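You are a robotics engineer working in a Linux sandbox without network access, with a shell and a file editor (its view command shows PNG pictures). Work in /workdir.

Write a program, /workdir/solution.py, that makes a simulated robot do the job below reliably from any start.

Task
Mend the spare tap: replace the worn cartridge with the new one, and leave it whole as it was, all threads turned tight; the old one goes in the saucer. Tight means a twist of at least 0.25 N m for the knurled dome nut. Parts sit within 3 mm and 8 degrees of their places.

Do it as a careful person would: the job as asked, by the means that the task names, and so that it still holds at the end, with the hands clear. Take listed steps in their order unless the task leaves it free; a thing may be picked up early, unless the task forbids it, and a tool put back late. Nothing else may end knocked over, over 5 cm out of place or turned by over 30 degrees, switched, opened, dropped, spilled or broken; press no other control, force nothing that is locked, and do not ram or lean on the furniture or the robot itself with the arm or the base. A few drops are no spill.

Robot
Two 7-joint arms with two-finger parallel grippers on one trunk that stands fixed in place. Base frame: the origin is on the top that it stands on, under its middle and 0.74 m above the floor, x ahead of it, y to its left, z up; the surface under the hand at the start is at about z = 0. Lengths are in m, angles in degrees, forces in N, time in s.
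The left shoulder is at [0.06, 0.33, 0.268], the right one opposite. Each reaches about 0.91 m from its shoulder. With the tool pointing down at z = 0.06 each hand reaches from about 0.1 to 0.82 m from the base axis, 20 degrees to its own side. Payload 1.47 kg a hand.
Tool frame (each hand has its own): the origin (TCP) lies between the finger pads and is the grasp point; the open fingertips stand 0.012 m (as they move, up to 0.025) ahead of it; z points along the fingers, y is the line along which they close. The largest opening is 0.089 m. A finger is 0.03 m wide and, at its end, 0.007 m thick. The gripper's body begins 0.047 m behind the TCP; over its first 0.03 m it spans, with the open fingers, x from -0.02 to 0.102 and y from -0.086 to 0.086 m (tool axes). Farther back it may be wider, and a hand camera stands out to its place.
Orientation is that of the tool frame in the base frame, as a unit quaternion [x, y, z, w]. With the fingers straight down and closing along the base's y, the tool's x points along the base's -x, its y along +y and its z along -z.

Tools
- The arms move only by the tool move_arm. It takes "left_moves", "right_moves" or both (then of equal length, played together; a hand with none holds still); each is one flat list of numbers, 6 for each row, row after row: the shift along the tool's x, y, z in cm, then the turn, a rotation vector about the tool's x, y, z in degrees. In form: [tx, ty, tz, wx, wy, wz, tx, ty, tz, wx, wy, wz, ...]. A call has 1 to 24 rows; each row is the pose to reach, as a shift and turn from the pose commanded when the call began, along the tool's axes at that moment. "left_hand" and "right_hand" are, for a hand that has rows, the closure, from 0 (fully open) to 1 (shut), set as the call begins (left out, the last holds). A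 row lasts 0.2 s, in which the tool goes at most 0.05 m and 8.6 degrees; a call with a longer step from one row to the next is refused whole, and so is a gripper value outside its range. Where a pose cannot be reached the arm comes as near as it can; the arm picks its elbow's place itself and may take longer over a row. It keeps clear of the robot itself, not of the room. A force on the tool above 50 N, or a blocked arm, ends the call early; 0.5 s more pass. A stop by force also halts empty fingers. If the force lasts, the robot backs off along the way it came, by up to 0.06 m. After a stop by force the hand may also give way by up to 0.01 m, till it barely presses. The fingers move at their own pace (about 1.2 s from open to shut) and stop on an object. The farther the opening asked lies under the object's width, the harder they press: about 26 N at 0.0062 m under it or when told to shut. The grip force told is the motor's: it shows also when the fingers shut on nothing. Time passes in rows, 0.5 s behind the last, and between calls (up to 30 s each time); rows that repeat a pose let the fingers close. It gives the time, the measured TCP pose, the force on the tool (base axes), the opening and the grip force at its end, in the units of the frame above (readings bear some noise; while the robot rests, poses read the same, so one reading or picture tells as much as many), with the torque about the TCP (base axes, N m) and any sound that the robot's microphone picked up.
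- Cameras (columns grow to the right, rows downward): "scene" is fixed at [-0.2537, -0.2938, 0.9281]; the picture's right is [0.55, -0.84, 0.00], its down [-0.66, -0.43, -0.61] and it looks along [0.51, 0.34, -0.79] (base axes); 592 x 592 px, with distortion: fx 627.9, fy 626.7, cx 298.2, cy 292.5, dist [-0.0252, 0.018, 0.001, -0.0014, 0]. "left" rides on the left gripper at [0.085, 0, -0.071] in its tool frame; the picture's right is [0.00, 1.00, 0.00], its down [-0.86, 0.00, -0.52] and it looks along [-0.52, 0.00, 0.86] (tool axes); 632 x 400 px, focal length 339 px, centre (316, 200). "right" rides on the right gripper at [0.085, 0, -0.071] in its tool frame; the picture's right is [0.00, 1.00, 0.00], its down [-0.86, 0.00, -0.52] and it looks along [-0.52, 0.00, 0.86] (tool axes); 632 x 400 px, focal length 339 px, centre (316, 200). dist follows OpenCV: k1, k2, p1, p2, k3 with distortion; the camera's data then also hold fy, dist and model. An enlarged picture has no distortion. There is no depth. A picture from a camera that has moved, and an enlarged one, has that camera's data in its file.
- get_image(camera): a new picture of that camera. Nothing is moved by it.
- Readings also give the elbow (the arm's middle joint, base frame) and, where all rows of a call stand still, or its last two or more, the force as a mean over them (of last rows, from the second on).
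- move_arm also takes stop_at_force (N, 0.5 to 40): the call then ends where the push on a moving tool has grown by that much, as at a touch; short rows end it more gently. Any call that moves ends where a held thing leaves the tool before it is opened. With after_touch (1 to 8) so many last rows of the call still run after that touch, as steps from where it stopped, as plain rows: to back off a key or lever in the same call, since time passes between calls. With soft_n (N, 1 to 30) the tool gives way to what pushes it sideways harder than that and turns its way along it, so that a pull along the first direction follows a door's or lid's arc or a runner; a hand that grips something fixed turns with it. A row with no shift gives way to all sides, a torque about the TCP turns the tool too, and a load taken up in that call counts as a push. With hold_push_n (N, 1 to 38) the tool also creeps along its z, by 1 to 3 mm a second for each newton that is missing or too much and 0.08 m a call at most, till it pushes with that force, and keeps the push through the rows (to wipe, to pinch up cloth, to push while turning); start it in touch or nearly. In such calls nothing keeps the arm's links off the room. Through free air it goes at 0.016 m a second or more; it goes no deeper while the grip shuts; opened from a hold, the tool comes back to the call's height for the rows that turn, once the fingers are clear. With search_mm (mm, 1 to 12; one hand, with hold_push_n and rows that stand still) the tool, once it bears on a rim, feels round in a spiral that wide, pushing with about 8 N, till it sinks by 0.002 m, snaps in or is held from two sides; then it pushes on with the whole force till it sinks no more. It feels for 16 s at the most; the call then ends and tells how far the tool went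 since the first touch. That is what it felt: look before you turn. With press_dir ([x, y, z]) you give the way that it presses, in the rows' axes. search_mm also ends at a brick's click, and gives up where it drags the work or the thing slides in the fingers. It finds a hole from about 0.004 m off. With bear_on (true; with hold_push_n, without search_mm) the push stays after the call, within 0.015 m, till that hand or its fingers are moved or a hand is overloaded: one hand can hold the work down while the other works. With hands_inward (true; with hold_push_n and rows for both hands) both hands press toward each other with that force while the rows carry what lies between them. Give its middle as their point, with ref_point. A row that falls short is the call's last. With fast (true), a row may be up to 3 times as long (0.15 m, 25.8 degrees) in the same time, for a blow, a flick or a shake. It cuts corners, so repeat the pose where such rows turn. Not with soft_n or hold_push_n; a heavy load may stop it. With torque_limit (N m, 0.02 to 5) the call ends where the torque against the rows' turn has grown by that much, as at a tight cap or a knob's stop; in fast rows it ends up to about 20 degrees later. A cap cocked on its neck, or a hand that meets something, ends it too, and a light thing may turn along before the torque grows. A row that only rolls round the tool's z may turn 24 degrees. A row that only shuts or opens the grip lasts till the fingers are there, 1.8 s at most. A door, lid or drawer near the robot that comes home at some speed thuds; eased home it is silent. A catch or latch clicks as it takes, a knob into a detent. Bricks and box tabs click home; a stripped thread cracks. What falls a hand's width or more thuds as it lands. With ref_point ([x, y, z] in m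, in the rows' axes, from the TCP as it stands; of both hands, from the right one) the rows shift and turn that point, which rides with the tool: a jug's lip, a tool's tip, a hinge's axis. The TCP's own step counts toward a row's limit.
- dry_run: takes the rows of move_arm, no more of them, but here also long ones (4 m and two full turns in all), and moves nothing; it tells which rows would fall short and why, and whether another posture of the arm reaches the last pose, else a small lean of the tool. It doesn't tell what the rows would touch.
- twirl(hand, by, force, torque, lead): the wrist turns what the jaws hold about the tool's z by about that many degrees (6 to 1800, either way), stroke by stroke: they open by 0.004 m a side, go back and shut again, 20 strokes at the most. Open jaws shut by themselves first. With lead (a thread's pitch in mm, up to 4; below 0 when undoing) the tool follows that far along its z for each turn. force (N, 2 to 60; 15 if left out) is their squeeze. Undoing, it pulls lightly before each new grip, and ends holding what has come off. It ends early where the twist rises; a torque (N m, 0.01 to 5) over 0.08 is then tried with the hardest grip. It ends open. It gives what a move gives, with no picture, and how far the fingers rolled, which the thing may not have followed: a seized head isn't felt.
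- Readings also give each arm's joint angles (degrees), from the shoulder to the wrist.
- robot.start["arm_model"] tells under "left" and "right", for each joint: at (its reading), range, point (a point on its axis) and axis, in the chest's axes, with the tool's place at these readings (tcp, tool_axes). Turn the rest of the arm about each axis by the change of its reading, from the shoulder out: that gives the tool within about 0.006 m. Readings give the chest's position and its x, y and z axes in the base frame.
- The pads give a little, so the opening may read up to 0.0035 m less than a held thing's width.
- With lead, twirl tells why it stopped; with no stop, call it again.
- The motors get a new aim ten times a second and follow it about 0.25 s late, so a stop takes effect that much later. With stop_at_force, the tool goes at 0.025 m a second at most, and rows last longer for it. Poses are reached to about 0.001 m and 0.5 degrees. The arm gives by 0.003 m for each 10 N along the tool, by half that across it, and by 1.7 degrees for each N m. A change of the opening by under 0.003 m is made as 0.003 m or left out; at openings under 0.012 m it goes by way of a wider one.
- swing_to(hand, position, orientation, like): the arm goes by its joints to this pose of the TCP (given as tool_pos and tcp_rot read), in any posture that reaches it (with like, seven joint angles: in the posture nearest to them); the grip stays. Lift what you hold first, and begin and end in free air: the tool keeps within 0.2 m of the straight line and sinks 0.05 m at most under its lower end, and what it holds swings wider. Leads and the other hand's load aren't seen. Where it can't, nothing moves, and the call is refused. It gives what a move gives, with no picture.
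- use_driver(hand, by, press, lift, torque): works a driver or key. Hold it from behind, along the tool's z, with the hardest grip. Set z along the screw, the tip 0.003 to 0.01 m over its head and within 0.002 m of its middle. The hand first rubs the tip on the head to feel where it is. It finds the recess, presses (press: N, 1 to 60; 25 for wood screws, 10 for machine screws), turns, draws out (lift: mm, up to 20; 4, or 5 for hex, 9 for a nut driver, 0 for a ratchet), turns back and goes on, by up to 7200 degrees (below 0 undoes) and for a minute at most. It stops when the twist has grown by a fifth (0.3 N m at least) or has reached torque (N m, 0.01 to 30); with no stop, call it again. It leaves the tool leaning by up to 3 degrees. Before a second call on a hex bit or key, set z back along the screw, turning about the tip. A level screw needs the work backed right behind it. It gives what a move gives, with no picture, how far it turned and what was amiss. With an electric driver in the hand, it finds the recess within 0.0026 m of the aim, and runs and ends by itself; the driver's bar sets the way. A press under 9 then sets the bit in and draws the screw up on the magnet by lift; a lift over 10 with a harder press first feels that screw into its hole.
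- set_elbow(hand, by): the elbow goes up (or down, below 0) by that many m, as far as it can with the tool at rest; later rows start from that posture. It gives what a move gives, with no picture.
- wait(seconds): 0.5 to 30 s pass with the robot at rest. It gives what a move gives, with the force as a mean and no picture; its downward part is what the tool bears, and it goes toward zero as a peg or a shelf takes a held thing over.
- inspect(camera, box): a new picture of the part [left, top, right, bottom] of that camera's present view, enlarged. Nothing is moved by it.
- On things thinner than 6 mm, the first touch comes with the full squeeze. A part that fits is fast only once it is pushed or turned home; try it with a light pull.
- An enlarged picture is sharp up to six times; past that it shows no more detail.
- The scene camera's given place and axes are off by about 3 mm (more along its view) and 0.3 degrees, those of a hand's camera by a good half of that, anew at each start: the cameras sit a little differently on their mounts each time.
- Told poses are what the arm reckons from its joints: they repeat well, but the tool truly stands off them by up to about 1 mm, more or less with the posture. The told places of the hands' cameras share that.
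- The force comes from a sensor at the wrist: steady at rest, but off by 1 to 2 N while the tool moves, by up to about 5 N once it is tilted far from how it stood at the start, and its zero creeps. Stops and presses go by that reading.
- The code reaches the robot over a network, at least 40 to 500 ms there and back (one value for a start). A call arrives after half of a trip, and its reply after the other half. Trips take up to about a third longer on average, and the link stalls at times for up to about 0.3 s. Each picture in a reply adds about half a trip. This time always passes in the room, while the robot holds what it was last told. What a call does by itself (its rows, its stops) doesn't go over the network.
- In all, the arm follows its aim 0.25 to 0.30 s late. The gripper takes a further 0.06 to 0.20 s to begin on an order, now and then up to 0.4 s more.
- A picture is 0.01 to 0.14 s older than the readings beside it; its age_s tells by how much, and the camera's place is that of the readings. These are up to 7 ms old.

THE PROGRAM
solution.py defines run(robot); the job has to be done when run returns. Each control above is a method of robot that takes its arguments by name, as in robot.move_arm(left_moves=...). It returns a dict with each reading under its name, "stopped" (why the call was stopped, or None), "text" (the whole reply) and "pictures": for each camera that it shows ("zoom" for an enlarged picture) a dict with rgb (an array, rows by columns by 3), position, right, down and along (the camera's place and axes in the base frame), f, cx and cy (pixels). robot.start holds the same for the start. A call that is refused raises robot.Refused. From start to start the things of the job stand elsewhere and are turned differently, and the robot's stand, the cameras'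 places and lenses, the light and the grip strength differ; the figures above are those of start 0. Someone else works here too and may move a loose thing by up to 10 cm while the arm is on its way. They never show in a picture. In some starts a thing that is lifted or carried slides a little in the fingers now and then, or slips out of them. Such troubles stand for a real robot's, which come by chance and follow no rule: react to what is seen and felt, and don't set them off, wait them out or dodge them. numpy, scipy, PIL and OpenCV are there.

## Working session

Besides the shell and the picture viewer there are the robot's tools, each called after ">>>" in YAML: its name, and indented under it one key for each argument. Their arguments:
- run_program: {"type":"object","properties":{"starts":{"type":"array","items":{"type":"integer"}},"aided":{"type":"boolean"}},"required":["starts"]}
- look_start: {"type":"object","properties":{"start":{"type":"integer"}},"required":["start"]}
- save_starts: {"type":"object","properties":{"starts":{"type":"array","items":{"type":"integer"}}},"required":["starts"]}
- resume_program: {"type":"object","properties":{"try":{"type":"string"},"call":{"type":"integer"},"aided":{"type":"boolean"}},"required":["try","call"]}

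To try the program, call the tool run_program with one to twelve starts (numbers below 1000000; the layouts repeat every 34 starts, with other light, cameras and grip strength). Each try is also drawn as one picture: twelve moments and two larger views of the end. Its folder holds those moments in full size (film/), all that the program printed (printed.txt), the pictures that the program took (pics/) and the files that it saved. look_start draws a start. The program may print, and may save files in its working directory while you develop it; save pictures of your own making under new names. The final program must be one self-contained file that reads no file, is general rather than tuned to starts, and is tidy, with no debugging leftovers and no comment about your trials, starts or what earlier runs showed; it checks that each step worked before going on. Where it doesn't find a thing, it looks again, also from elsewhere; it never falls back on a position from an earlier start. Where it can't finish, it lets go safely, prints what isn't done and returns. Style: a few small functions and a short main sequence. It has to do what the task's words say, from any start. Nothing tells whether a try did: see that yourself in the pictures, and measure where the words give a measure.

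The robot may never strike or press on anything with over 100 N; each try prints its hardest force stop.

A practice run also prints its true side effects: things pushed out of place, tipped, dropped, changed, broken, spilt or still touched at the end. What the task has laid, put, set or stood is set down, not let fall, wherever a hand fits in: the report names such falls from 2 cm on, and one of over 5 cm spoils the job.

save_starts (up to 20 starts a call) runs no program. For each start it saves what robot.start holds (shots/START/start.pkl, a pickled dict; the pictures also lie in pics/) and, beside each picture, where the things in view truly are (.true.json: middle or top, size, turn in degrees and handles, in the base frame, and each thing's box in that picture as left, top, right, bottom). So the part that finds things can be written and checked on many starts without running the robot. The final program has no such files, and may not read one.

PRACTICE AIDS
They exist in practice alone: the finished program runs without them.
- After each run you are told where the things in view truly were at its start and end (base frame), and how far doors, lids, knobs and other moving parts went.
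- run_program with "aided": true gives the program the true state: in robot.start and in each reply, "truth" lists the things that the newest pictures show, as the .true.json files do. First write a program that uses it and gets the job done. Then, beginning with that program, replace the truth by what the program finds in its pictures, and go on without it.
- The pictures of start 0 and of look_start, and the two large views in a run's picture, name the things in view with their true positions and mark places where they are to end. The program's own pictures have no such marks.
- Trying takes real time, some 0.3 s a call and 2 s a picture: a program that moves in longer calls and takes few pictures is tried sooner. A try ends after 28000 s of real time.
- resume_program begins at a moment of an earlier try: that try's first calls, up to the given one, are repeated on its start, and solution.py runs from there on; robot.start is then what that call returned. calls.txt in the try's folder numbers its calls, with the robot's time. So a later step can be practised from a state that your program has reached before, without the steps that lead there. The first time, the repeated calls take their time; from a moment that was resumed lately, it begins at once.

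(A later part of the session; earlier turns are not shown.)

>>> run_program:
  starts: [384,385,386,387,388,389,390,391,393,394,395,396]
  aided: false

```text
start 384: the program ran to its end; ended at 727 s after 386 calls; force stops 0; side effects: none; picture: runs/030_start384/film.png
truly, at the start (base frame, m): new cartridge middle [0.043, -0.111, 0.033], turned -139.0 degrees; knurled dome nut middle [0.17, 0.08, 0.128], turned -90.0 degrees; tap handle middle [0.17, 0.115, 0.165], turned -90.0 degrees; scrap tray top [0.172, -0.104, 0.004], turned -21.0 degrees; leaflet middle [0.404, 0.155, 0.133], turned -81.0 degrees
truly, at the end (base frame, m): knurled dome nut middle [0.17, 0.08, 0.128], turned -113.0 degrees; tap handle middle [0.17, 0.115, 0.165], turned -90.0 degrees; worn cartridge middle [0.14, -0.106, 0.037], turned -88.0 degrees; scrap tray top [0.14, -0.105, 0.004], turned -19.0 degrees; leaflet middle [0.405, 0.155, 0.133], turned -80.0 degrees; saucer middle [0.14, -0.105, 0.012], turned -19.0 degrees
Trying to take off the handle: the handle is not where it should be.
Trying to press the handle on: the handle is not where it should be.
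The tap is mended.

start 385: the program ran to its end; ended at 534 s after 304 calls; force stops 0; side effects: none; picture: runs/030_start385/film.png
truly, at the start (base frame, m): new cartridge middle [0.109, -0.061, 0.033], turned 48.0 degrees; knurled dome nut middle [0.17, 0.08, 0.128], turned -90.0 degrees; tap handle middle [0.17, 0.115, 0.165], turned -90.0 degrees; leaflet middle [0.43, -0.032, 0.133], turned -94.0 degrees; saucer middle [0.19, -0.21, 0.012], turned -90.0 degrees; tape measure middle [0.52, -0.39, 0.033], turned -70.0 degrees
truly, at the end (base frame, m): knurled dome nut middle [0.17, 0.08, 0.128], turned -6.0 degrees; tap handle middle [0.17, 0.115, 0.165], turned -89.0 degrees; worn cartridge middle [0.191, -0.212, 0.037], turned 54.0 degrees; scrap tray top [0.19, -0.21, 0.004], turned -90.0 degrees; leaflet middle [0.43, -0.032, 0.133], turned -94.0 degrees; saucer middle [0.19, -0.21, 0.012], turned -90.0 degrees
Trying to take off the nut: the nut is not where it should be.
Trying to put the worn cartridge in the saucer: the worn cartridge is not where it should be.
The tap is mended.

start 386: the program ran to its end; ended at 401 s after 252 calls; force stops 0; side effects: none; picture: runs/030_start386/film.png
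truly, at the start (base frame, m): new cartridge middle [0.263, -0.022, 0.033], turned 152.0 degrees; knurled dome nut middle [0.17, 0.08, 0.128], turned -90.0 degrees; tap handle middle [0.17, 0.115, 0.165], turned -90.0 degrees; scrap tray top [0.19, -0.21, 0.004], turned -90.0 degrees; leaflet middle [0.479, 0.085, 0.133], turned -97.0 degrees; saucer middle [0.19, -0.21, 0.012], turned -90.0 degrees
truly, at the end (base frame, m): knurled dome nut middle [0.17, 0.08, 0.128], turned 32.0 degrees; tap handle middle [0.169, 0.115, 0.165], turned -89.0 degrees; worn cartridge middle [0.186, -0.209, 0.037], turned -120.0 degrees; scrap tray top [0.19, -0.21, 0.004], turned -90.0 degrees; leaflet middle [0.479, 0.085, 0.133], turned -97.0 degrees; saucer middle [0.19, -0.21, 0.012], turned -90.0 degrees
The tap is mended.

start 387: the program ran to its end; ended at 419 s after 276 calls; force stops 0; side effects: none; picture: runs/030_start387/film.png
truly, at the start (base frame, m): knurled dome nut middle [0.17, 0.08, 0.128], turned -90.0 degrees; tap handle middle [0.17, 0.115, 0.165], turned -90.0 degrees; scrap tray top [0.19, -0.21, 0.004], turned -90.0 degrees; leaflet middle [0.45, 0.003, 0.133], turned -86.0 degrees
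truly, at the end (base frame, m): knurled dome nut middle [0.17, 0.08, 0.128], turned -22.0 degrees; tap handle middle [0.17, 0.115, 0.165], turned -90.0 degrees; worn cartridge middle [0.188, -0.208, 0.037], turned -112.0 degrees; scrap tray top [0.19, -0.21, 0.004], turned -90.0 degrees; leaflet middle [0.45, 0.003, 0.133], turned -86.0 degrees; saucer middle [0.19, -0.21, 0.012], turned -90.0 degrees
The tap is mended.

start 388: the program ran to its end; ended at 382 s after 238 calls; force stops 0; side effects: none; picture: runs/030_start388/film.png
truly, at the start (base frame, m): new cartridge middle [0.195, -0.036, 0.033], turned -95.0 degrees; knurled dome nut middle [0.17, 0.13, 0.128], turned -90.0 degrees; tap handle middle [0.17, 0.165, 0.165], turned -90.0 degrees; scrap tray top [0.083, -0.15, 0.004], turned -166.0 degrees; leaflet middle [0.478, 0.199, 0.133], turned -95.0 degrees
truly, at the end (base frame, m): knurled dome nut middle [0.17, 0.13, 0.128], turned -77.0 degrees; tap handle middle [0.17, 0.165, 0.165], turned -90.0 degrees; worn cartridge middle [0.082, -0.152, 0.037], turned -87.0 degrees; scrap tray top [0.083, -0.15, 0.004], turned -166.0 degrees; leaflet middle [0.478, 0.199, 0.133], turned -95.0 degrees; saucer middle [0.083, -0.15, 0.012], turned -166.0 degrees
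The tap is mended.

start 389: the program ran to its end; ended at 364 s after 232 calls; force stops 0; side effects: none; picture: runs/030_start389/film.png
truly, at the start (base frame, m): new cartridge middle [0.29, 0.127, 0.033], turned 101.0 degrees; knurled dome nut middle [0.13, 0.02, 0.128], turned 90.0 degrees; tap handle middle [0.13, -0.015, 0.165], turned 90.0 degrees; scrap tray top [0.241, 0.292, 0.004], turned -139.0 degrees; saucer middle [0.241, 0.292, 0.012], turned -139.0 degrees
truly, at the end (base frame, m): new cartridge middle [0.131, 0.02, 0.129], turned 90.0 degrees; knurled dome nut middle [0.13, 0.02, 0.128], turned -104.0 degrees; tap handle middle [0.131, -0.015, 0.165], turned 91.0 degrees; worn cartridge middle [0.24, 0.288, 0.037], turned -9.0 degrees; scrap tray top [0.241, 0.292, 0.004], turned -139.0 degrees; leaflet middle [-0.173, 0.002, 0.133], turned 93.0 degrees; saucer middle [0.241, 0.292, 0.012], turned -139.0 degrees
The tap is mended.

start 390: the program ran to its end; ended at 426 s after 267 calls; force stops 0; side effects: none; picture: runs/030_start390/film.png
truly, at the start (base frame, m): new cartridge middle [0.076, -0.108, 0.033], turned -99.0 degrees; knurled dome nut middle [0.17, 0.08, 0.128], turned -90.0 degrees; tap handle middle [0.17, 0.115, 0.165], turned -90.0 degrees; scrap tray top [0.19, -0.21, 0.004], turned -90.0 degrees; leaflet middle [0.445, -0.018, 0.133], turned -93.0 degrees; saucer middle [0.19, -0.21, 0.012], turned -90.0 degrees
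truly, at the end (base frame, m): knurled dome nut middle [0.17, 0.08, 0.128], turned 37.0 degrees; tap handle middle [0.17, 0.115, 0.165], turned -90.0 degrees; worn cartridge middle [0.189, -0.207, 0.037], turned -117.0 degrees; scrap tray top [0.19, -0.21, 0.004], turned -90.0 degrees; leaflet middle [0.445, -0.018, 0.133], turned -93.0 degrees; saucer middle [0.19, -0.21, 0.012], turned -90.0 degrees
The tap is mended.

start 391: the program ran to its end; ended at 382 s after 243 calls; force stops 0; side effects: none; picture: runs/030_start391/film.png
truly, at the start (base frame, m): new cartridge middle [0.194, -0.106, 0.033], turned 155.0 degrees; knurled dome nut middle [0.17, 0.08, 0.128], turned -90.0 degrees; tap handle middle [0.17, 0.115, 0.165], turned -90.0 degrees; leaflet middle [0.406, -0.019, 0.133], turned -100.0 degrees; saucer middle [0.19, -0.21, 0.012], turned -90.0 degrees
truly, at the end (base frame, m): knurled dome nut middle [0.17, 0.08, 0.128], turned -113.0 degrees; tap handle middle [0.17, 0.115, 0.165], turned -90.0 degrees; worn cartridge middle [0.187, -0.21, 0.037], turned -111.0 degrees; scrap tray top [0.19, -0.21, 0.004], turned -90.0 degrees; leaflet middle [0.406, -0.019, 0.133], turned -100.0 degrees; saucer middle [0.19, -0.21, 0.012], turned -90.0 degrees
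The tap is mended.

start 393: the program ran to its end; ended at 446 s after 243 calls; force stops 0; side effects: none; picture: runs/030_start393/film.png
truly, at the start (base frame, m): new cartridge middle [0.029, -0.141, 0.033], turned 135.0 degrees; knurled dome nut middle [0.17, 0.18, 0.128], turned -90.0 degrees; tap handle middle [0.17, 0.215, 0.165], turned -90.0 degrees; scrap tray top [0.185, 0.016, 0.004], turned 13.0 degrees; leaflet middle [0.418, 0.152, 0.133], turned -101.0 degrees; saucer middle [0.185, 0.016, 0.012], turned 13.0 degrees
truly, at the end (base frame, m): knurled dome nut middle [0.17, 0.18, 0.128], turned 5.0 degrees; tap handle middle [0.17, 0.215, 0.165], turned -89.0 degrees; worn cartridge middle [0.184, 0.014, 0.037], turned -135.0 degrees; scrap tray top [0.185, 0.016, 0.004], turned 13.0 degrees; saucer middle [0.185, 0.016, 0.012], turned 13.0 degrees; leaflet middle [0.418, 0.152, 0.133], turned -101.0 degrees
The tap is mended.

start 394: the program ran to its end; ended at 421 s after 236 calls; force stops 0; side effects: none; picture: runs/030_start394/film.png
truly, at the start (base frame, m): new cartridge middle [0.236, 0.121, 0.033], turned -94.0 degrees; knurled dome nut middle [0.17, 0.18, 0.128], turned -90.0 degrees; tap handle middle [0.17, 0.215, 0.165], turned -90.0 degrees; scrap tray top [0.19, -0.11, 0.004], turned -90.0 degrees; leaflet middle [0.428, 0.278, 0.133], turned -94.0 degrees
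truly, at the end (base frame, m): knurled dome nut middle [0.17, 0.18, 0.128], turned 46.0 degrees; tap handle middle [0.169, 0.215, 0.165], turned -89.0 degrees; worn cartridge middle [0.188, -0.11, 0.037], turned 134.0 degrees; scrap tray top [0.19, -0.11, 0.004], turned -90.0 degrees; leaflet middle [0.428, 0.278, 0.133], turned -94.0 degrees; saucer middle [0.19, -0.11, 0.012], turned -90.0 degrees
The tap is mended.

start 395: the program ran to its end; ended at 403 s after 252 calls; force stops 0; side effects: none; picture: runs/030_start395/film.png
truly, at the start (base frame, m): new cartridge middle [0.225, -0.056, 0.033], turned -149.0 degrees; knurled dome nut middle [0.17, 0.08, 0.128], turned -90.0 degrees; tap handle middle [0.17, 0.115, 0.165], turned -90.0 degrees; scrap tray top [0.19, -0.21, 0.004], turned -90.0 degrees; leaflet middle [0.451, 0.062, 0.133], turned -87.0 degrees; saucer middle [0.19, -0.21, 0.012], turned -90.0 degrees
truly, at the end (base frame, m): knurled dome nut middle [0.17, 0.08, 0.128], turned -59.0 degrees; tap handle middle [0.17, 0.115, 0.165], turned -90.0 degrees; worn cartridge middle [0.189, -0.208, 0.037], turned -134.0 degrees; scrap tray top [0.19, -0.21, 0.004], turned -90.0 degrees; leaflet middle [0.451, 0.062, 0.133], turned -87.0 degrees; saucer middle [0.19, -0.21, 0.012], turned -90.0 degrees
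The tap is mended.

start 396: the program ran to its end; ended at 565 s after 358 calls; force stops 0; side effects: none; picture: runs/030_start396/film.png
truly, at the start (base frame, m): new cartridge middle [0.267, -0.04, 0.033], turned -173.0 degrees; knurled dome nut middle [0.17, 0.08, 0.128], turned -90.0 degrees; tap handle middle [0.17, 0.115, 0.165], turned -90.0 degrees; scrap tray top [0.19, -0.21, 0.004], turned -90.0 degrees; leaflet middle [0.469, 0.062, 0.133], turned -100.0 degrees
truly, at the end (base frame, m): knurled dome nut middle [0.17, 0.08, 0.128], turned -15.0 degrees; tap handle middle [0.17, 0.115, 0.165], turned -90.0 degrees; worn cartridge middle [0.189, -0.212, 0.037], turned 180.0 degrees; scrap tray top [0.19, -0.21, 0.004], turned -90.0 degrees; leaflet middle [0.469, 0.062, 0.133], turned -100.0 degrees; saucer middle [0.19, -0.21, 0.012], turned -90.0 degrees
Trying to take off the handle: the handle is not where it should be.
Trying to put the worn cartridge in the saucer: the worn cartridge is not where it should be.
Trying to put the worn cartridge in the saucer: the worn cartridge is not where it should be.
The tap is mended.
```

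View /workdir/runs/030_start384/film.png

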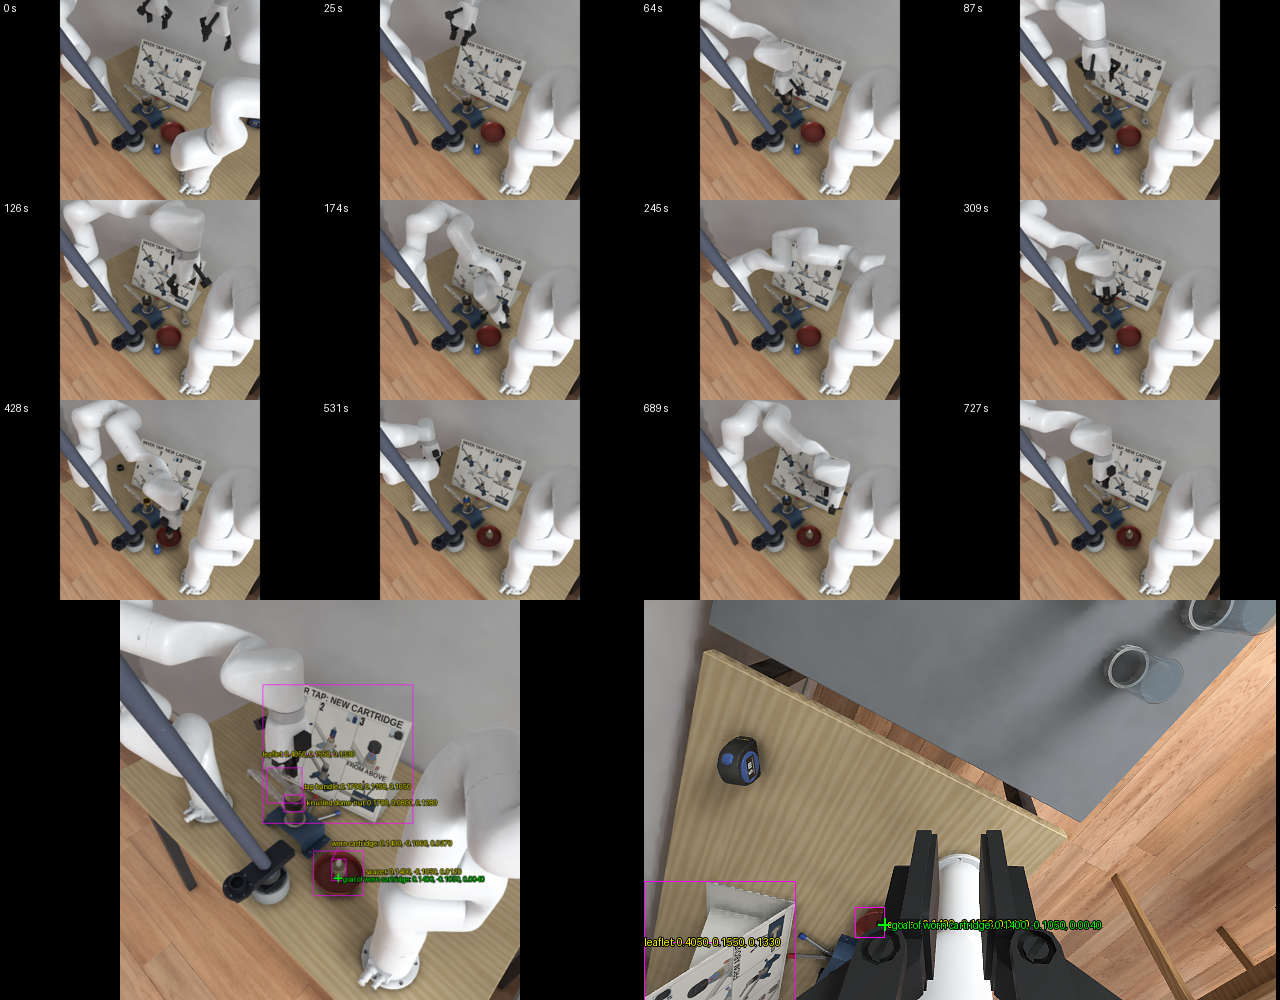

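```bash
cd /workdir && ls runs/030_start384 runs/030_start384/film && tail -40 runs/030_start386/calls.txt | cut -c1-260
```

```text
runs/030_start384:
calls.txt
film
film.png
pics
printed.txt
solution.py

runs/030_start384/film:
00_0s.png
01_25s.png
02_64s.png
03_87s.png
04_126s.png
05_174s.png
06_245s.png
07_309s.png
08_428s.png
09_531s.png
10_689s.png
11_727s.png
213 325.8 s move_arm
214 326.6 s move_arm
215 328.6 s move_arm
216 330.8 s move_arm
217 332.0 s move_arm
218 333.2 s move_arm
219 334.4 s move_arm
220 335.7 s move_arm
221 337.3 s move_arm
222 338.9 s move_arm
223 340.1 s move_arm
224 342.5 s swing_to
225 344.5 s swing_to
226 345.9 s swing_to
227 345.9 s dry_run
228 346.0 s get_image
229 346.1 s inspect
230 348.1 s move_arm
231 350.7 s move_arm
232 352.7 s move_arm
233 356.5 s move_arm
234 357.7 s swing_to
235 358.7 s swing_to
236 359.8 s swing_to
237 360.9 s swing_to
238 362.0 s swing_to
239 363.1 s swing_to
240 364.2 s swing_to
241 364.3 s dry_run
242 365.1 s move_arm
243 366.0 s move_arm
244 369.3 s move_arm
245 387.5 s move_arm
246 389.2 s move_arm
247 390.8 s move_arm
248 392.8 s move_arm
249 393.8 s move_arm
250 397.7 s move_arm
251 399.9 s move_arm
252 401.3 s move_arm
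```

```bash
cd /workdir && python3 - <<'E'
from PIL import Image, ImageDraw
import glob,os
fs=['runs/030_start384/film/02_64s.png','runs/030_start384/film/03_87s.png','runs/030_start384/film/04_126s.png']
im=Image.new('RGB',(1500,500))
for i,f in enumerate(fs):
    a=Image.open(f).convert('RGB'); print(a.size)
    im.paste(a.crop((180,200,430,480)).resize((500,500),Image.LANCZOS),(500*i,0))
im.save('/tmp/a384.png')
ds=sorted(glob.glob('runs/030_start*'))
im=Image.new('RGB',(4*420,3*420))
for i,d in enumerate(ds):
    f=sorted(glob.glob(d+'/film/*.png'))[-1]
    a=Image.open(f).convert('RGB').resize((420,420),Image.LANCZOS)
    ImageDraw.Draw(a).text((5,5),d[-3:],fill=(255,255,0))
    im.paste(a,(420*(i%4),420*(i//4)))
im.save('/tmp/ends030.png')
E
ls runs/030_start386/pics | tail; sed -n 20,50p runs/030_start384/calls.txt
```

```text
(640, 400)
(640, 400)
(640, 400)
172_zoom.json
172_zoom.png
200_left.json
200_left.png
201_zoom.json
201_zoom.png
265_left.json
265_left.png
266_zoom.json
266_zoom.png
20 38.2 s get_image
21 38.8 s inspect
22 42.7 s swing_to
23 43.2 s get_image
24 43.9 s inspect
25 47.4 s swing_to
26 50.5 s move_arm
27 51.0 s get_image
28 51.6 s inspect
29 53.6 s move_arm
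30 55.1 s move_arm
31 56.6 s swing_to
32 57.0 s dry_run
33 58.5 s move_arm
34 61.4 s move_arm
35 63.7 s move_arm
36 66.4 s move_arm
37 69.7 s swing_to
38 71.4 s move_arm
39 74.8 s move_arm
40 77.1 s move_arm
41 81.0 s swing_to
42 81.4 s dry_run
43 81.8 s get_image
44 82.5 s inspect
45 86.7 s swing_to
46 87.1 s dry_run
47 87.5 s get_image
48 88.2 s inspect
49 90.6 s swing_to
50 91.1 s dry_run
```

View /tmp/a384.png

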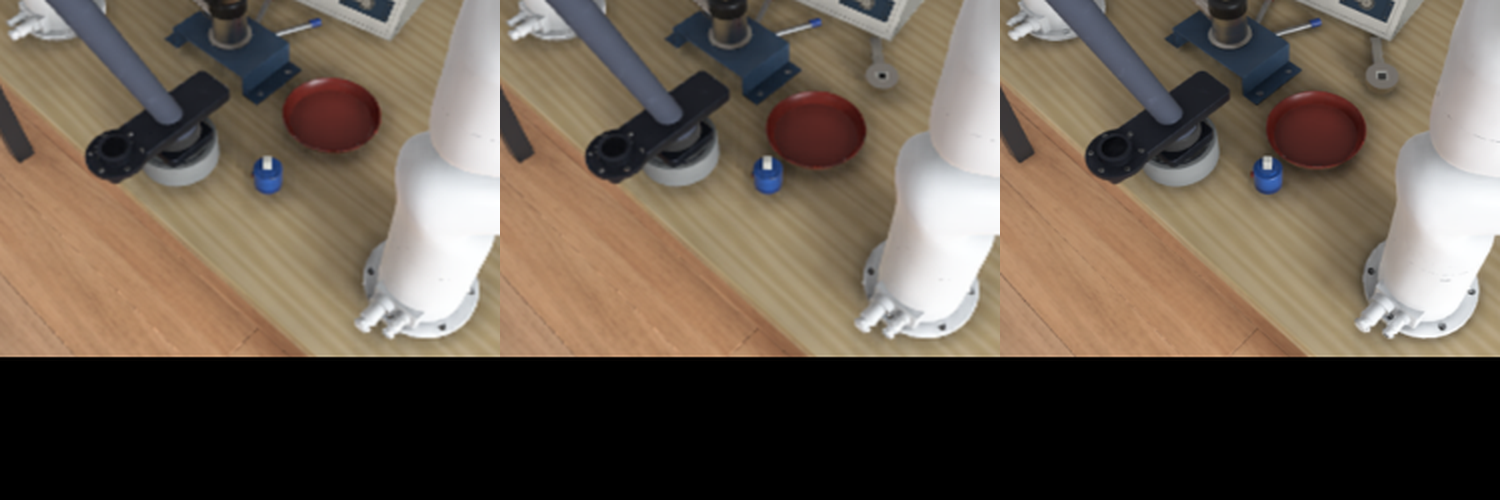

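View /tmp/ends030.png

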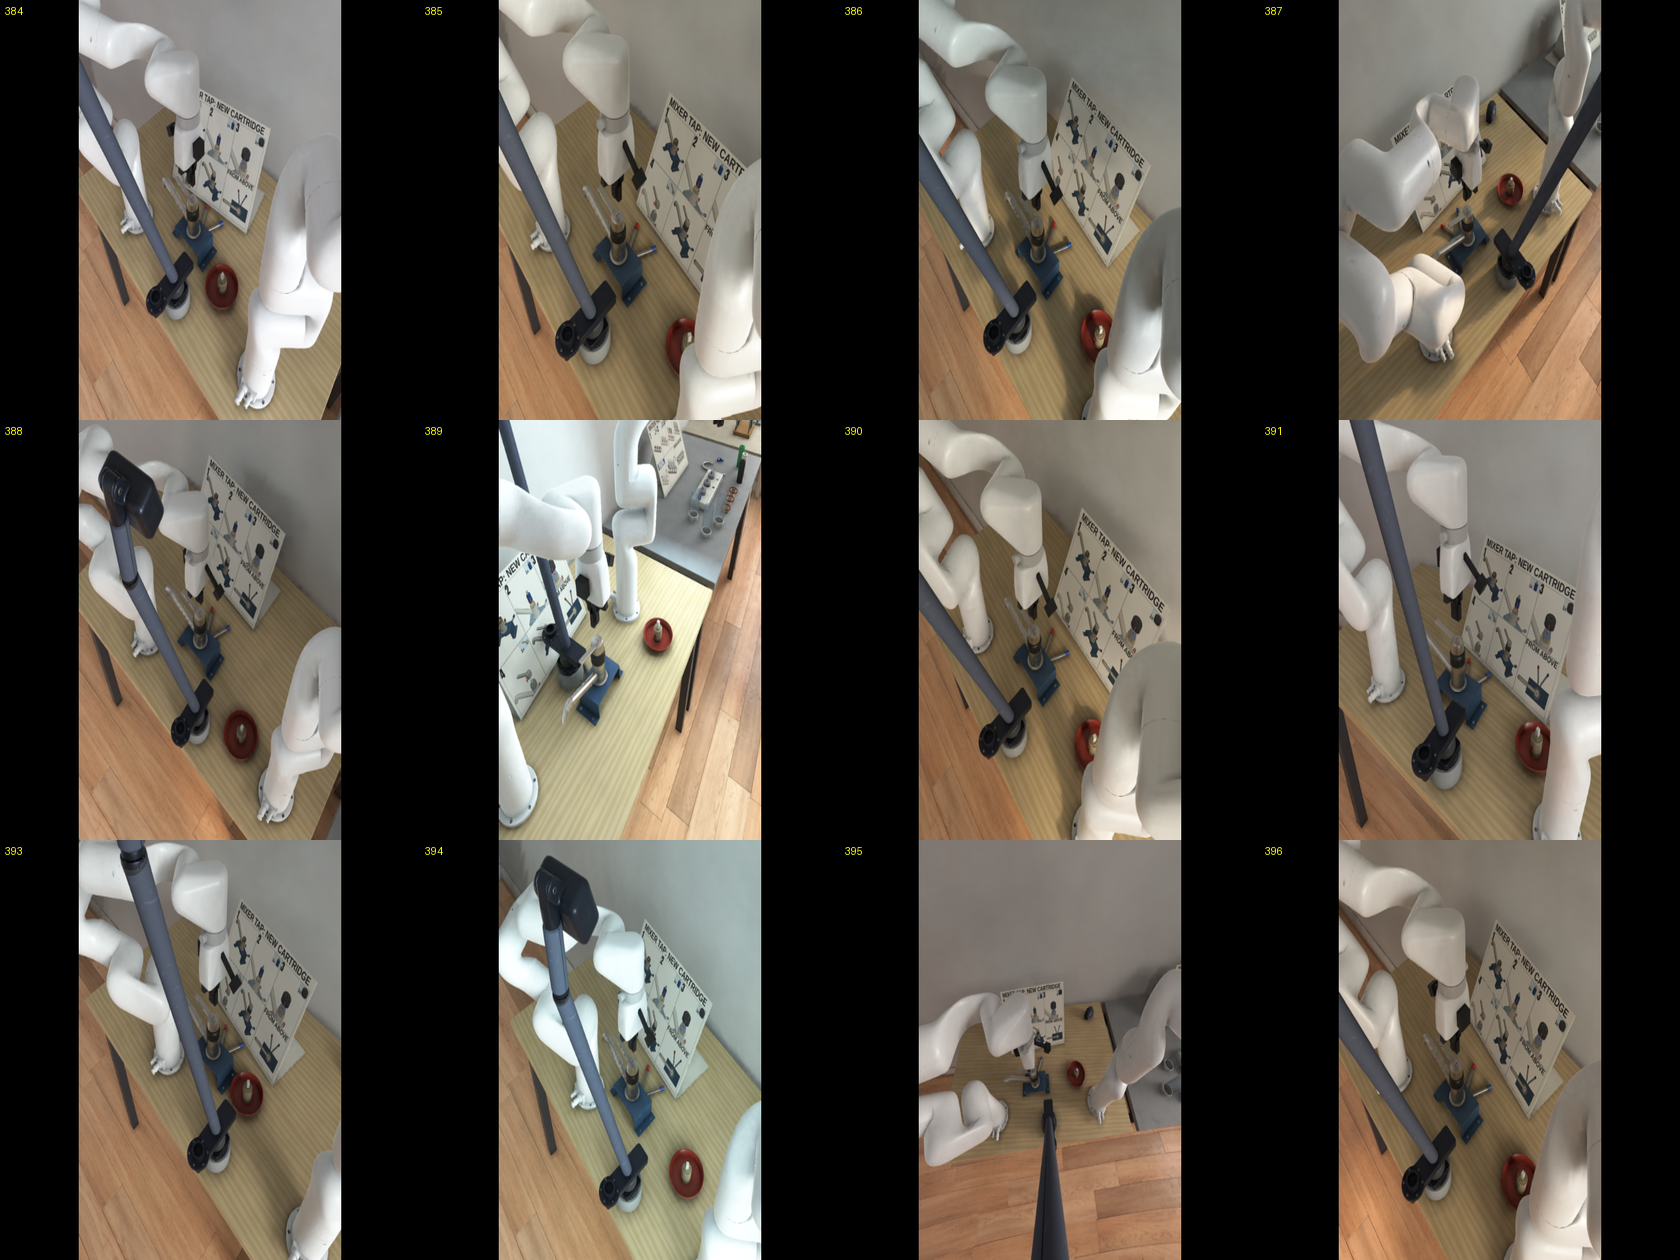

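View /workdir/runs/030_start385/film.png

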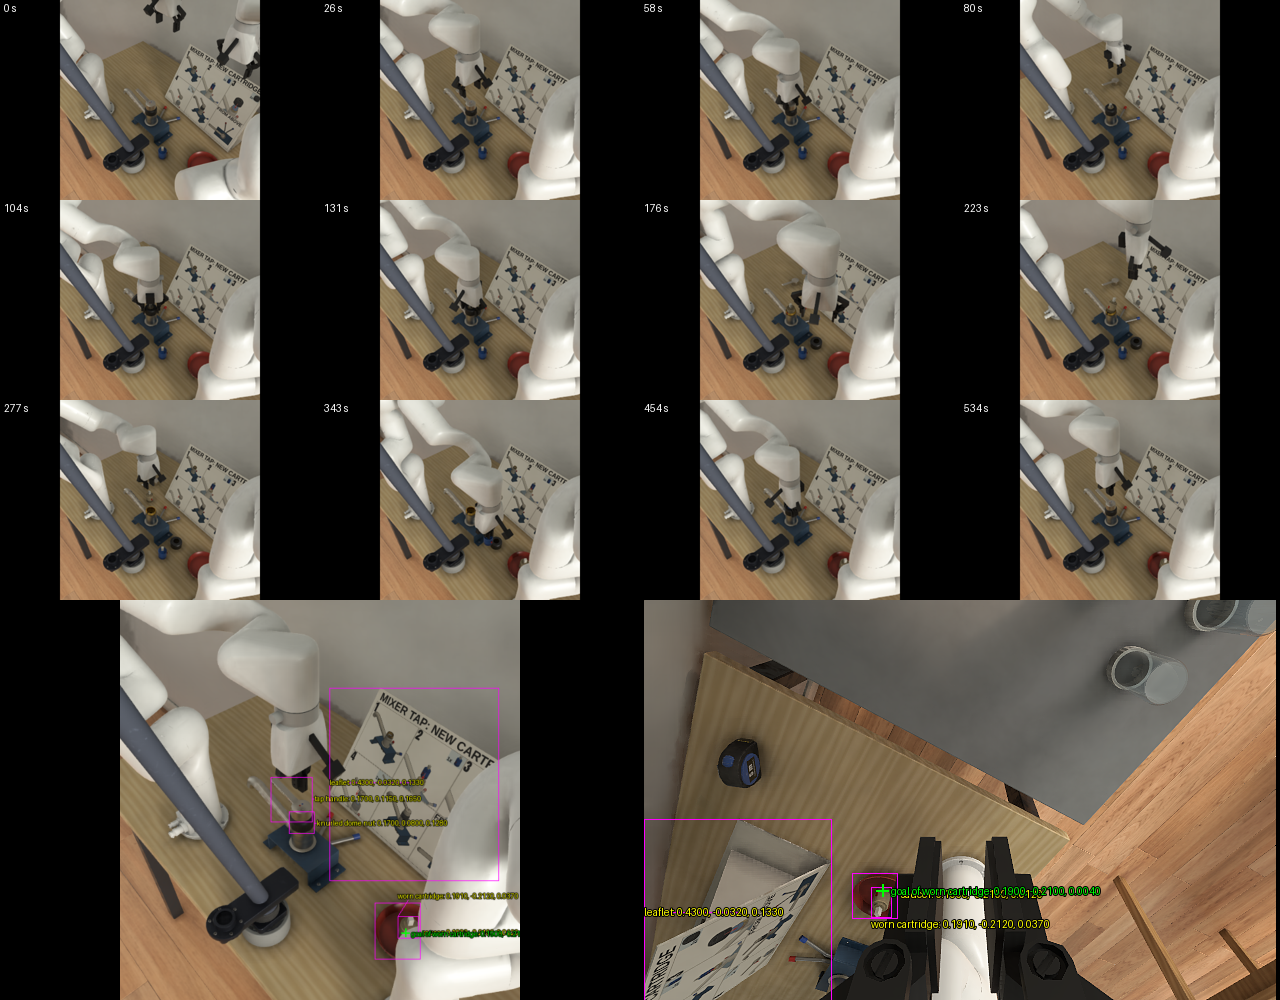

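View /workdir/runs/030_start396/film.png

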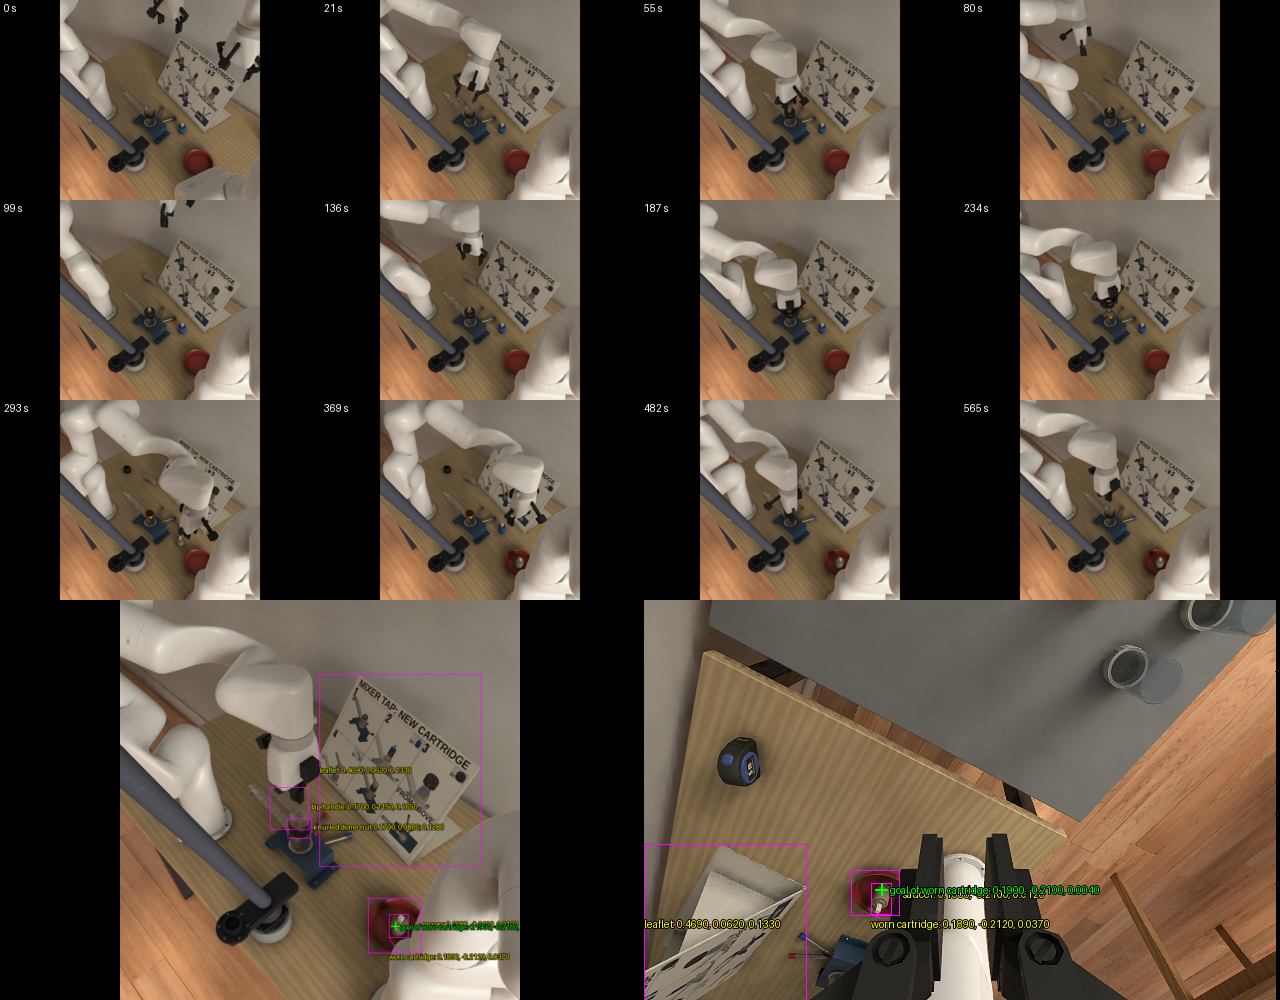

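>>> run_program:
  starts: [397,398,399,400,401,402,403,404,406,407,426,439]
  aided: false

```text
start 397: the program ran to its end; ended at 507 s after 320 calls; force stops 0; side effects: none; picture: runs/031_start397/film.png
truly, at the start (base frame, m): new cartridge middle [0.187, -0.02, 0.033], turned -23.0 degrees; knurled dome nut middle [0.17, 0.13, 0.128], turned -90.0 degrees; tap handle middle [0.17, 0.165, 0.165], turned -90.0 degrees; scrap tray top [0.101, -0.146, 0.004], turned -101.0 degrees; leaflet middle [0.434, 0.103, 0.133], turned -106.0 degrees
truly, at the end (base frame, m): knurled dome nut middle [0.17, 0.13, 0.128], turned 69.0 degrees; tap handle middle [0.17, 0.165, 0.165], turned -90.0 degrees; worn cartridge middle [0.1, -0.145, 0.037], turned -129.0 degrees; scrap tray top [0.101, -0.146, 0.004], turned -101.0 degrees; leaflet middle [0.434, 0.103, 0.133], turned -106.0 degrees; saucer middle [0.101, -0.146, 0.012], turned -101.0 degrees
Trying to screw the nut on tight: the nut does not sit on the thread.
Trying to screw the nut on tight: the nut is not where it should be.
Trying to press the handle on: the handle is not where it should be.
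The tap is mended.

start 398: the program ran to its end; ended at 395 s after 259 calls; force stops 0; side effects: none; picture: runs/031_start398/film.png
truly, at the start (base frame, m): new cartridge middle [0.042, -0.085, 0.033], turned -112.0 degrees; knurled dome nut middle [0.17, 0.08, 0.128], turned -90.0 degrees; tap handle middle [0.17, 0.115, 0.165], turned -90.0 degrees; scrap tray top [0.167, -0.129, 0.004], turned 83.0 degrees; leaflet middle [0.472, -0.022, 0.133], turned -86.0 degrees
truly, at the end (base frame, m): knurled dome nut middle [0.17, 0.08, 0.128], turned -87.0 degrees; tap handle middle [0.17, 0.115, 0.165], turned -90.0 degrees; worn cartridge middle [0.166, -0.129, 0.037], turned -98.0 degrees; scrap tray top [0.167, -0.129, 0.004], turned 83.0 degrees; saucer middle [0.167, -0.129, 0.012], turned 83.0 degrees; leaflet middle [0.472, -0.022, 0.133], turned -86.0 degrees
Trying to screw the nut on tight: the nut is not where it should be.
The tap is mended.

start 399: the program ran to its end; ended at 446 s after 278 calls; force stops 0; side effects: none; picture: runs/031_start399/film.png
truly, at the start (base frame, m): new cartridge middle [0.089, -0.197, 0.033], turned 145.0 degrees; knurled dome nut middle [0.17, 0.08, 0.128], turned -90.0 degrees; tap handle middle [0.17, 0.115, 0.165], turned -90.0 degrees; scrap tray top [0.206, -0.072, 0.004], turned 178.0 degrees; leaflet middle [0.424, 0.12, 0.133], turned -98.0 degrees
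truly, at the end (base frame, m): knurled dome nut middle [0.17, 0.08, 0.128], turned 18.0 degrees; tap handle middle [0.17, 0.115, 0.165], turned -90.0 degrees; worn cartridge middle [0.206, -0.073, 0.037], turned -139.0 degrees; scrap tray top [0.206, -0.072, 0.004], turned 178.0 degrees; saucer middle [0.206, -0.072, 0.012], turned 178.0 degrees; leaflet middle [0.424, 0.12, 0.133], turned -98.0 degrees
Trying to screw the nut on tight: the nut is not where it should be.
The tap is mended.

start 400: the program ran to its end; ended at 428 s after 236 calls; force stops 0; side effects: none; picture: runs/031_start400/film.png
truly, at the start (base frame, m): new cartridge middle [0.076, 0.147, 0.033], turned 22.0 degrees; knurled dome nut middle [0.17, 0.18, 0.128], turned -90.0 degrees; tap handle middle [0.17, 0.215, 0.165], turned -90.0 degrees; scrap tray top [0.19, -0.11, 0.004], turned -90.0 degrees; leaflet middle [0.422, 0.215, 0.133], turned -83.0 degrees
truly, at the end (base frame, m): new cartridge middle [0.169, 0.18, 0.129], turned -90.0 degrees; knurled dome nut middle [0.17, 0.18, 0.128], turned 34.0 degrees; tap handle middle [0.17, 0.215, 0.165], turned -90.0 degrees; worn cartridge middle [0.188, -0.112, 0.037], turned -90.0 degrees; scrap tray top [0.19, -0.11, 0.004], turned -90.0 degrees; leaflet middle [0.422, 0.215, 0.133], turned -83.0 degrees; saucer middle [0.19, -0.11, 0.012], turned -90.0 degrees
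The tap is mended.

start 401: the program ran to its end; ended at 407 s after 246 calls; force stops 0; side effects: none; picture: runs/031_start401/film.png
truly, at the start (base frame, m): new cartridge middle [0.12, -0.177, 0.033], turned 49.0 degrees; knurled dome nut middle [0.17, 0.18, 0.128], turned -90.0 degrees; tap handle middle [0.17, 0.215, 0.165], turned -90.0 degrees; scrap tray top [0.171, 0.004, 0.004], turned -176.0 degrees; leaflet middle [0.447, 0.255, 0.133], turned -74.0 degrees
truly, at the end (base frame, m): knurled dome nut middle [0.17, 0.18, 0.128], turned 88.0 degrees; tap handle middle [0.169, 0.215, 0.165], turned -89.0 degrees; worn cartridge middle [0.169, 0.005, 0.037], turned -138.0 degrees; scrap tray top [0.171, 0.004, 0.004], turned -176.0 degrees; saucer middle [0.171, 0.004, 0.012], turned -176.0 degrees; leaflet middle [0.447, 0.255, 0.133], turned -74.0 degrees
The tap is mended.

start 402: the program ran to its end; ended at 401 s after 246 calls; force stops 0; side effects: none; picture: runs/031_start402/film.png
truly, at the start (base frame, m): new cartridge middle [0.232, -0.066, 0.033], turned -21.0 degrees; knurled dome nut middle [0.17, 0.08, 0.128], turned -90.0 degrees; tap handle middle [0.17, 0.115, 0.165], turned -90.0 degrees; scrap tray top [0.106, -0.184, 0.004], turned 172.0 degrees; leaflet middle [0.46, -0.015, 0.133], turned -101.0 degrees
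truly, at the end (base frame, m): knurled dome nut middle [0.17, 0.08, 0.128], turned 72.0 degrees; tap handle middle [0.17, 0.115, 0.165], turned -90.0 degrees; worn cartridge middle [0.106, -0.184, 0.037], turned -131.0 degrees; scrap tray top [0.106, -0.184, 0.004], turned 172.0 degrees; leaflet middle [0.46, -0.015, 0.133], turned -101.0 degrees; saucer middle [0.106, -0.184, 0.012], turned 172.0 degrees
The tap is mended.

start 403: the program ran to its end; ended at 435 s after 233 calls; force stops 0; side effects: none; picture: runs/031_start403/film.png
truly, at the start (base frame, m): new cartridge middle [0.134, -0.094, 0.033], turned 166.0 degrees; knurled dome nut middle [0.17, 0.08, 0.128], turned -90.0 degrees; tap handle middle [0.17, 0.115, 0.165], turned -90.0 degrees; scrap tray top [0.19, -0.21, 0.004], turned -90.0 degrees; leaflet middle [0.437, 0.181, 0.133], turned -86.0 degrees
truly, at the end (base frame, m): knurled dome nut middle [0.17, 0.08, 0.128], turned -128.0 degrees; tap handle middle [0.17, 0.115, 0.165], turned -90.0 degrees; worn cartridge middle [0.189, -0.21, 0.037], turned -143.0 degrees; scrap tray top [0.19, -0.21, 0.004], turned -90.0 degrees; leaflet middle [0.437, 0.181, 0.133], turned -86.0 degrees; saucer middle [0.19, -0.21, 0.012], turned -90.0 degrees
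The tap is mended.

start 404: the program ran to its end; ended at 460 s after 264 calls; force stops 0; side effects: none; picture: runs/031_start404/film.png
truly, at the start (base frame, m): new cartridge middle [0.183, -0.056, 0.033], turned 136.0 degrees; knurled dome nut middle [0.17, 0.08, 0.128], turned -90.0 degrees; tap handle middle [0.17, 0.115, 0.165], turned -90.0 degrees; scrap tray top [0.091, -0.189, 0.004], turned -102.0 degrees; leaflet middle [0.42, -0.028, 0.133], turned -99.0 degrees
truly, at the end (base frame, m): knurled dome nut middle [0.17, 0.08, 0.128], turned -3.0 degrees; tap handle middle [0.17, 0.115, 0.165], turned -90.0 degrees; worn cartridge middle [0.089, -0.191, 0.037], turned -129.0 degrees; scrap tray top [0.091, -0.189, 0.004], turned -102.0 degrees; leaflet middle [0.42, -0.028, 0.133], turned -99.0 degrees; saucer middle [0.091, -0.189, 0.012], turned -102.0 degrees
Trying to screw the nut on tight: the nut is not where it should be.
The tap is mended.

start 406: the program ran to its end; ended at 552 s after 338 calls; force stops 0; side effects: none; picture: runs/031_start406/film.png
truly, at the start (base frame, m): new cartridge middle [0.103, -0.228, 0.033], turned -48.0 degrees; knurled dome nut middle [0.17, 0.08, 0.128], turned -90.0 degrees; tap handle middle [0.17, 0.115, 0.165], turned -90.0 degrees; scrap tray top [0.202, -0.086, 0.004], turned 44.0 degrees; leaflet middle [0.456, 0.027, 0.133], turned -77.0 degrees
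truly, at the end (base frame, m): knurled dome nut middle [0.17, 0.08, 0.128], turned 34.0 degrees; tap handle middle [0.17, 0.115, 0.165], turned -90.0 degrees; worn cartridge middle [0.201, -0.087, 0.037], turned -135.0 degrees; scrap tray top [0.202, -0.086, 0.004], turned 44.0 degrees; saucer middle [0.202, -0.086, 0.012], turned 44.0 degrees; leaflet middle [0.456, 0.027, 0.133], turned -77.0 degrees
Trying to fit the new cartridge: the new cartridge is not where it should be.
Trying to fit the new cartridge: the new cartridge is not where it should be.
Trying to screw the nut on tight: the nut is not where it should be.
The tap is mended.

start 407: the program ran to its end; ended at 771 s after 451 calls; force stops 0; side effects: none; picture: runs/031_start407/film.png
truly, at the start (base frame, m): new cartridge middle [0.164, -0.082, 0.033], turned 112.0 degrees; knurled dome nut middle [0.17, 0.08, 0.128], turned -90.0 degrees; tap handle middle [0.17, 0.115, 0.165], turned -90.0 degrees; scrap tray top [0.19, -0.21, 0.004], turned -90.0 degrees; leaflet middle [0.422, 0.032, 0.133], turned -104.0 degrees; saucer middle [0.19, -0.21, 0.012], turned -90.0 degrees
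truly, at the end (base frame, m): knurled dome nut middle [0.17, 0.08, 0.128], turned -14.0 degrees; tap handle middle [0.169, 0.115, 0.165], turned -89.0 degrees; worn cartridge middle [0.185, -0.21, 0.037], turned -108.0 degrees; scrap tray top [0.19, -0.21, 0.004], turned -90.0 degrees; leaflet middle [0.423, 0.031, 0.133], turned -105.0 degrees; saucer middle [0.19, -0.21, 0.012], turned -90.0 degrees
Trying to take off the handle: the handle is not where it should be.
Trying to press the handle on: the left hand has no grip on the handle.
Trying to press the handle on: the handle is not where it should be.
Trying to press the handle on: the handle is not where it should be.
Trying to press the handle on: the handle is not where it should be.
The tap is mended.

start 426: the program ran to its end; ended at 564 s after 314 calls; force stops 0; side effects: none; picture: runs/031_start426/film.png
truly, at the start (base frame, m): new cartridge middle [0.245, 0.303, 0.033], turned -146.0 degrees; knurled dome nut middle [0.08, 0.17, 0.128], turned 90.0 degrees; tap handle middle [0.08, 0.135, 0.165], turned 90.0 degrees; scrap tray top [0.06, 0.46, 0.004], turned 90.0 degrees
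truly, at the end (base frame, m): knurled dome nut middle [0.08, 0.17, 0.128], turned 18.0 degrees; tap handle middle [0.08, 0.135, 0.165], turned 90.0 degrees; worn cartridge middle [0.058, 0.457, 0.037], turned -139.0 degrees; scrap tray top [0.06, 0.46, 0.004], turned 90.0 degrees; leaflet middle [-0.215, 0.143, 0.133], turned 101.0 degrees; saucer middle [0.06, 0.46, 0.012], turned 90.0 degrees
Trying to press the handle on: the right arm cannot get there.
The tap is mended.

start 439: the program ran to its end; ended at 590 s after 373 calls; force stops 0; side effects: none; picture: runs/031_start439/film.png
truly, at the start (base frame, m): new cartridge middle [0.18, 0.292, 0.033], turned -117.0 degrees; knurled dome nut middle [0.08, 0.17, 0.128], turned 90.0 degrees; tap handle middle [0.08, 0.135, 0.165], turned 90.0 degrees; scrap tray top [0.06, 0.46, 0.004], turned 90.0 degrees
truly, at the end (base frame, m): knurled dome nut middle [0.08, 0.17, 0.128], turned -137.0 degrees; tap handle middle [0.08, 0.135, 0.165], turned 90.0 degrees; worn cartridge middle [0.058, 0.46, 0.037], turned -131.0 degrees; scrap tray top [0.06, 0.46, 0.004], turned 90.0 degrees; leaflet middle [-0.221, 0.203, 0.133], turned 98.0 degrees; saucer middle [0.06, 0.46, 0.012], turned 90.0 degrees
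Trying to fit the new cartridge: the new cartridge is not where it should be.
The tap is mended.
```

```bash
cd /workdir && cat > dev/ends.py <<'E'
import glob,sys
from PIL import Image, ImageDraw
ds=sorted(glob.glob(f'runs/{sys.argv[1]}_start*'))
im=Image.new('RGB',(4*400,3*400))
for i,d in enumerate(ds):
    f=sorted(glob.glob(d+'/film/*.png'))[-1]
    a=Image.open(f).convert('RGB').crop((120,0,520,400))
    ImageDraw.Draw(a).text((5,5),d.split('start')[-1],fill=(255,255,0))
    im.paste(a,(400*(i%4),400*(i//4)))
im.save(f'/tmp/ends{sys.argv[1]}.png')
E
python3 dev/ends.py 031
```

```text
(no output)
```

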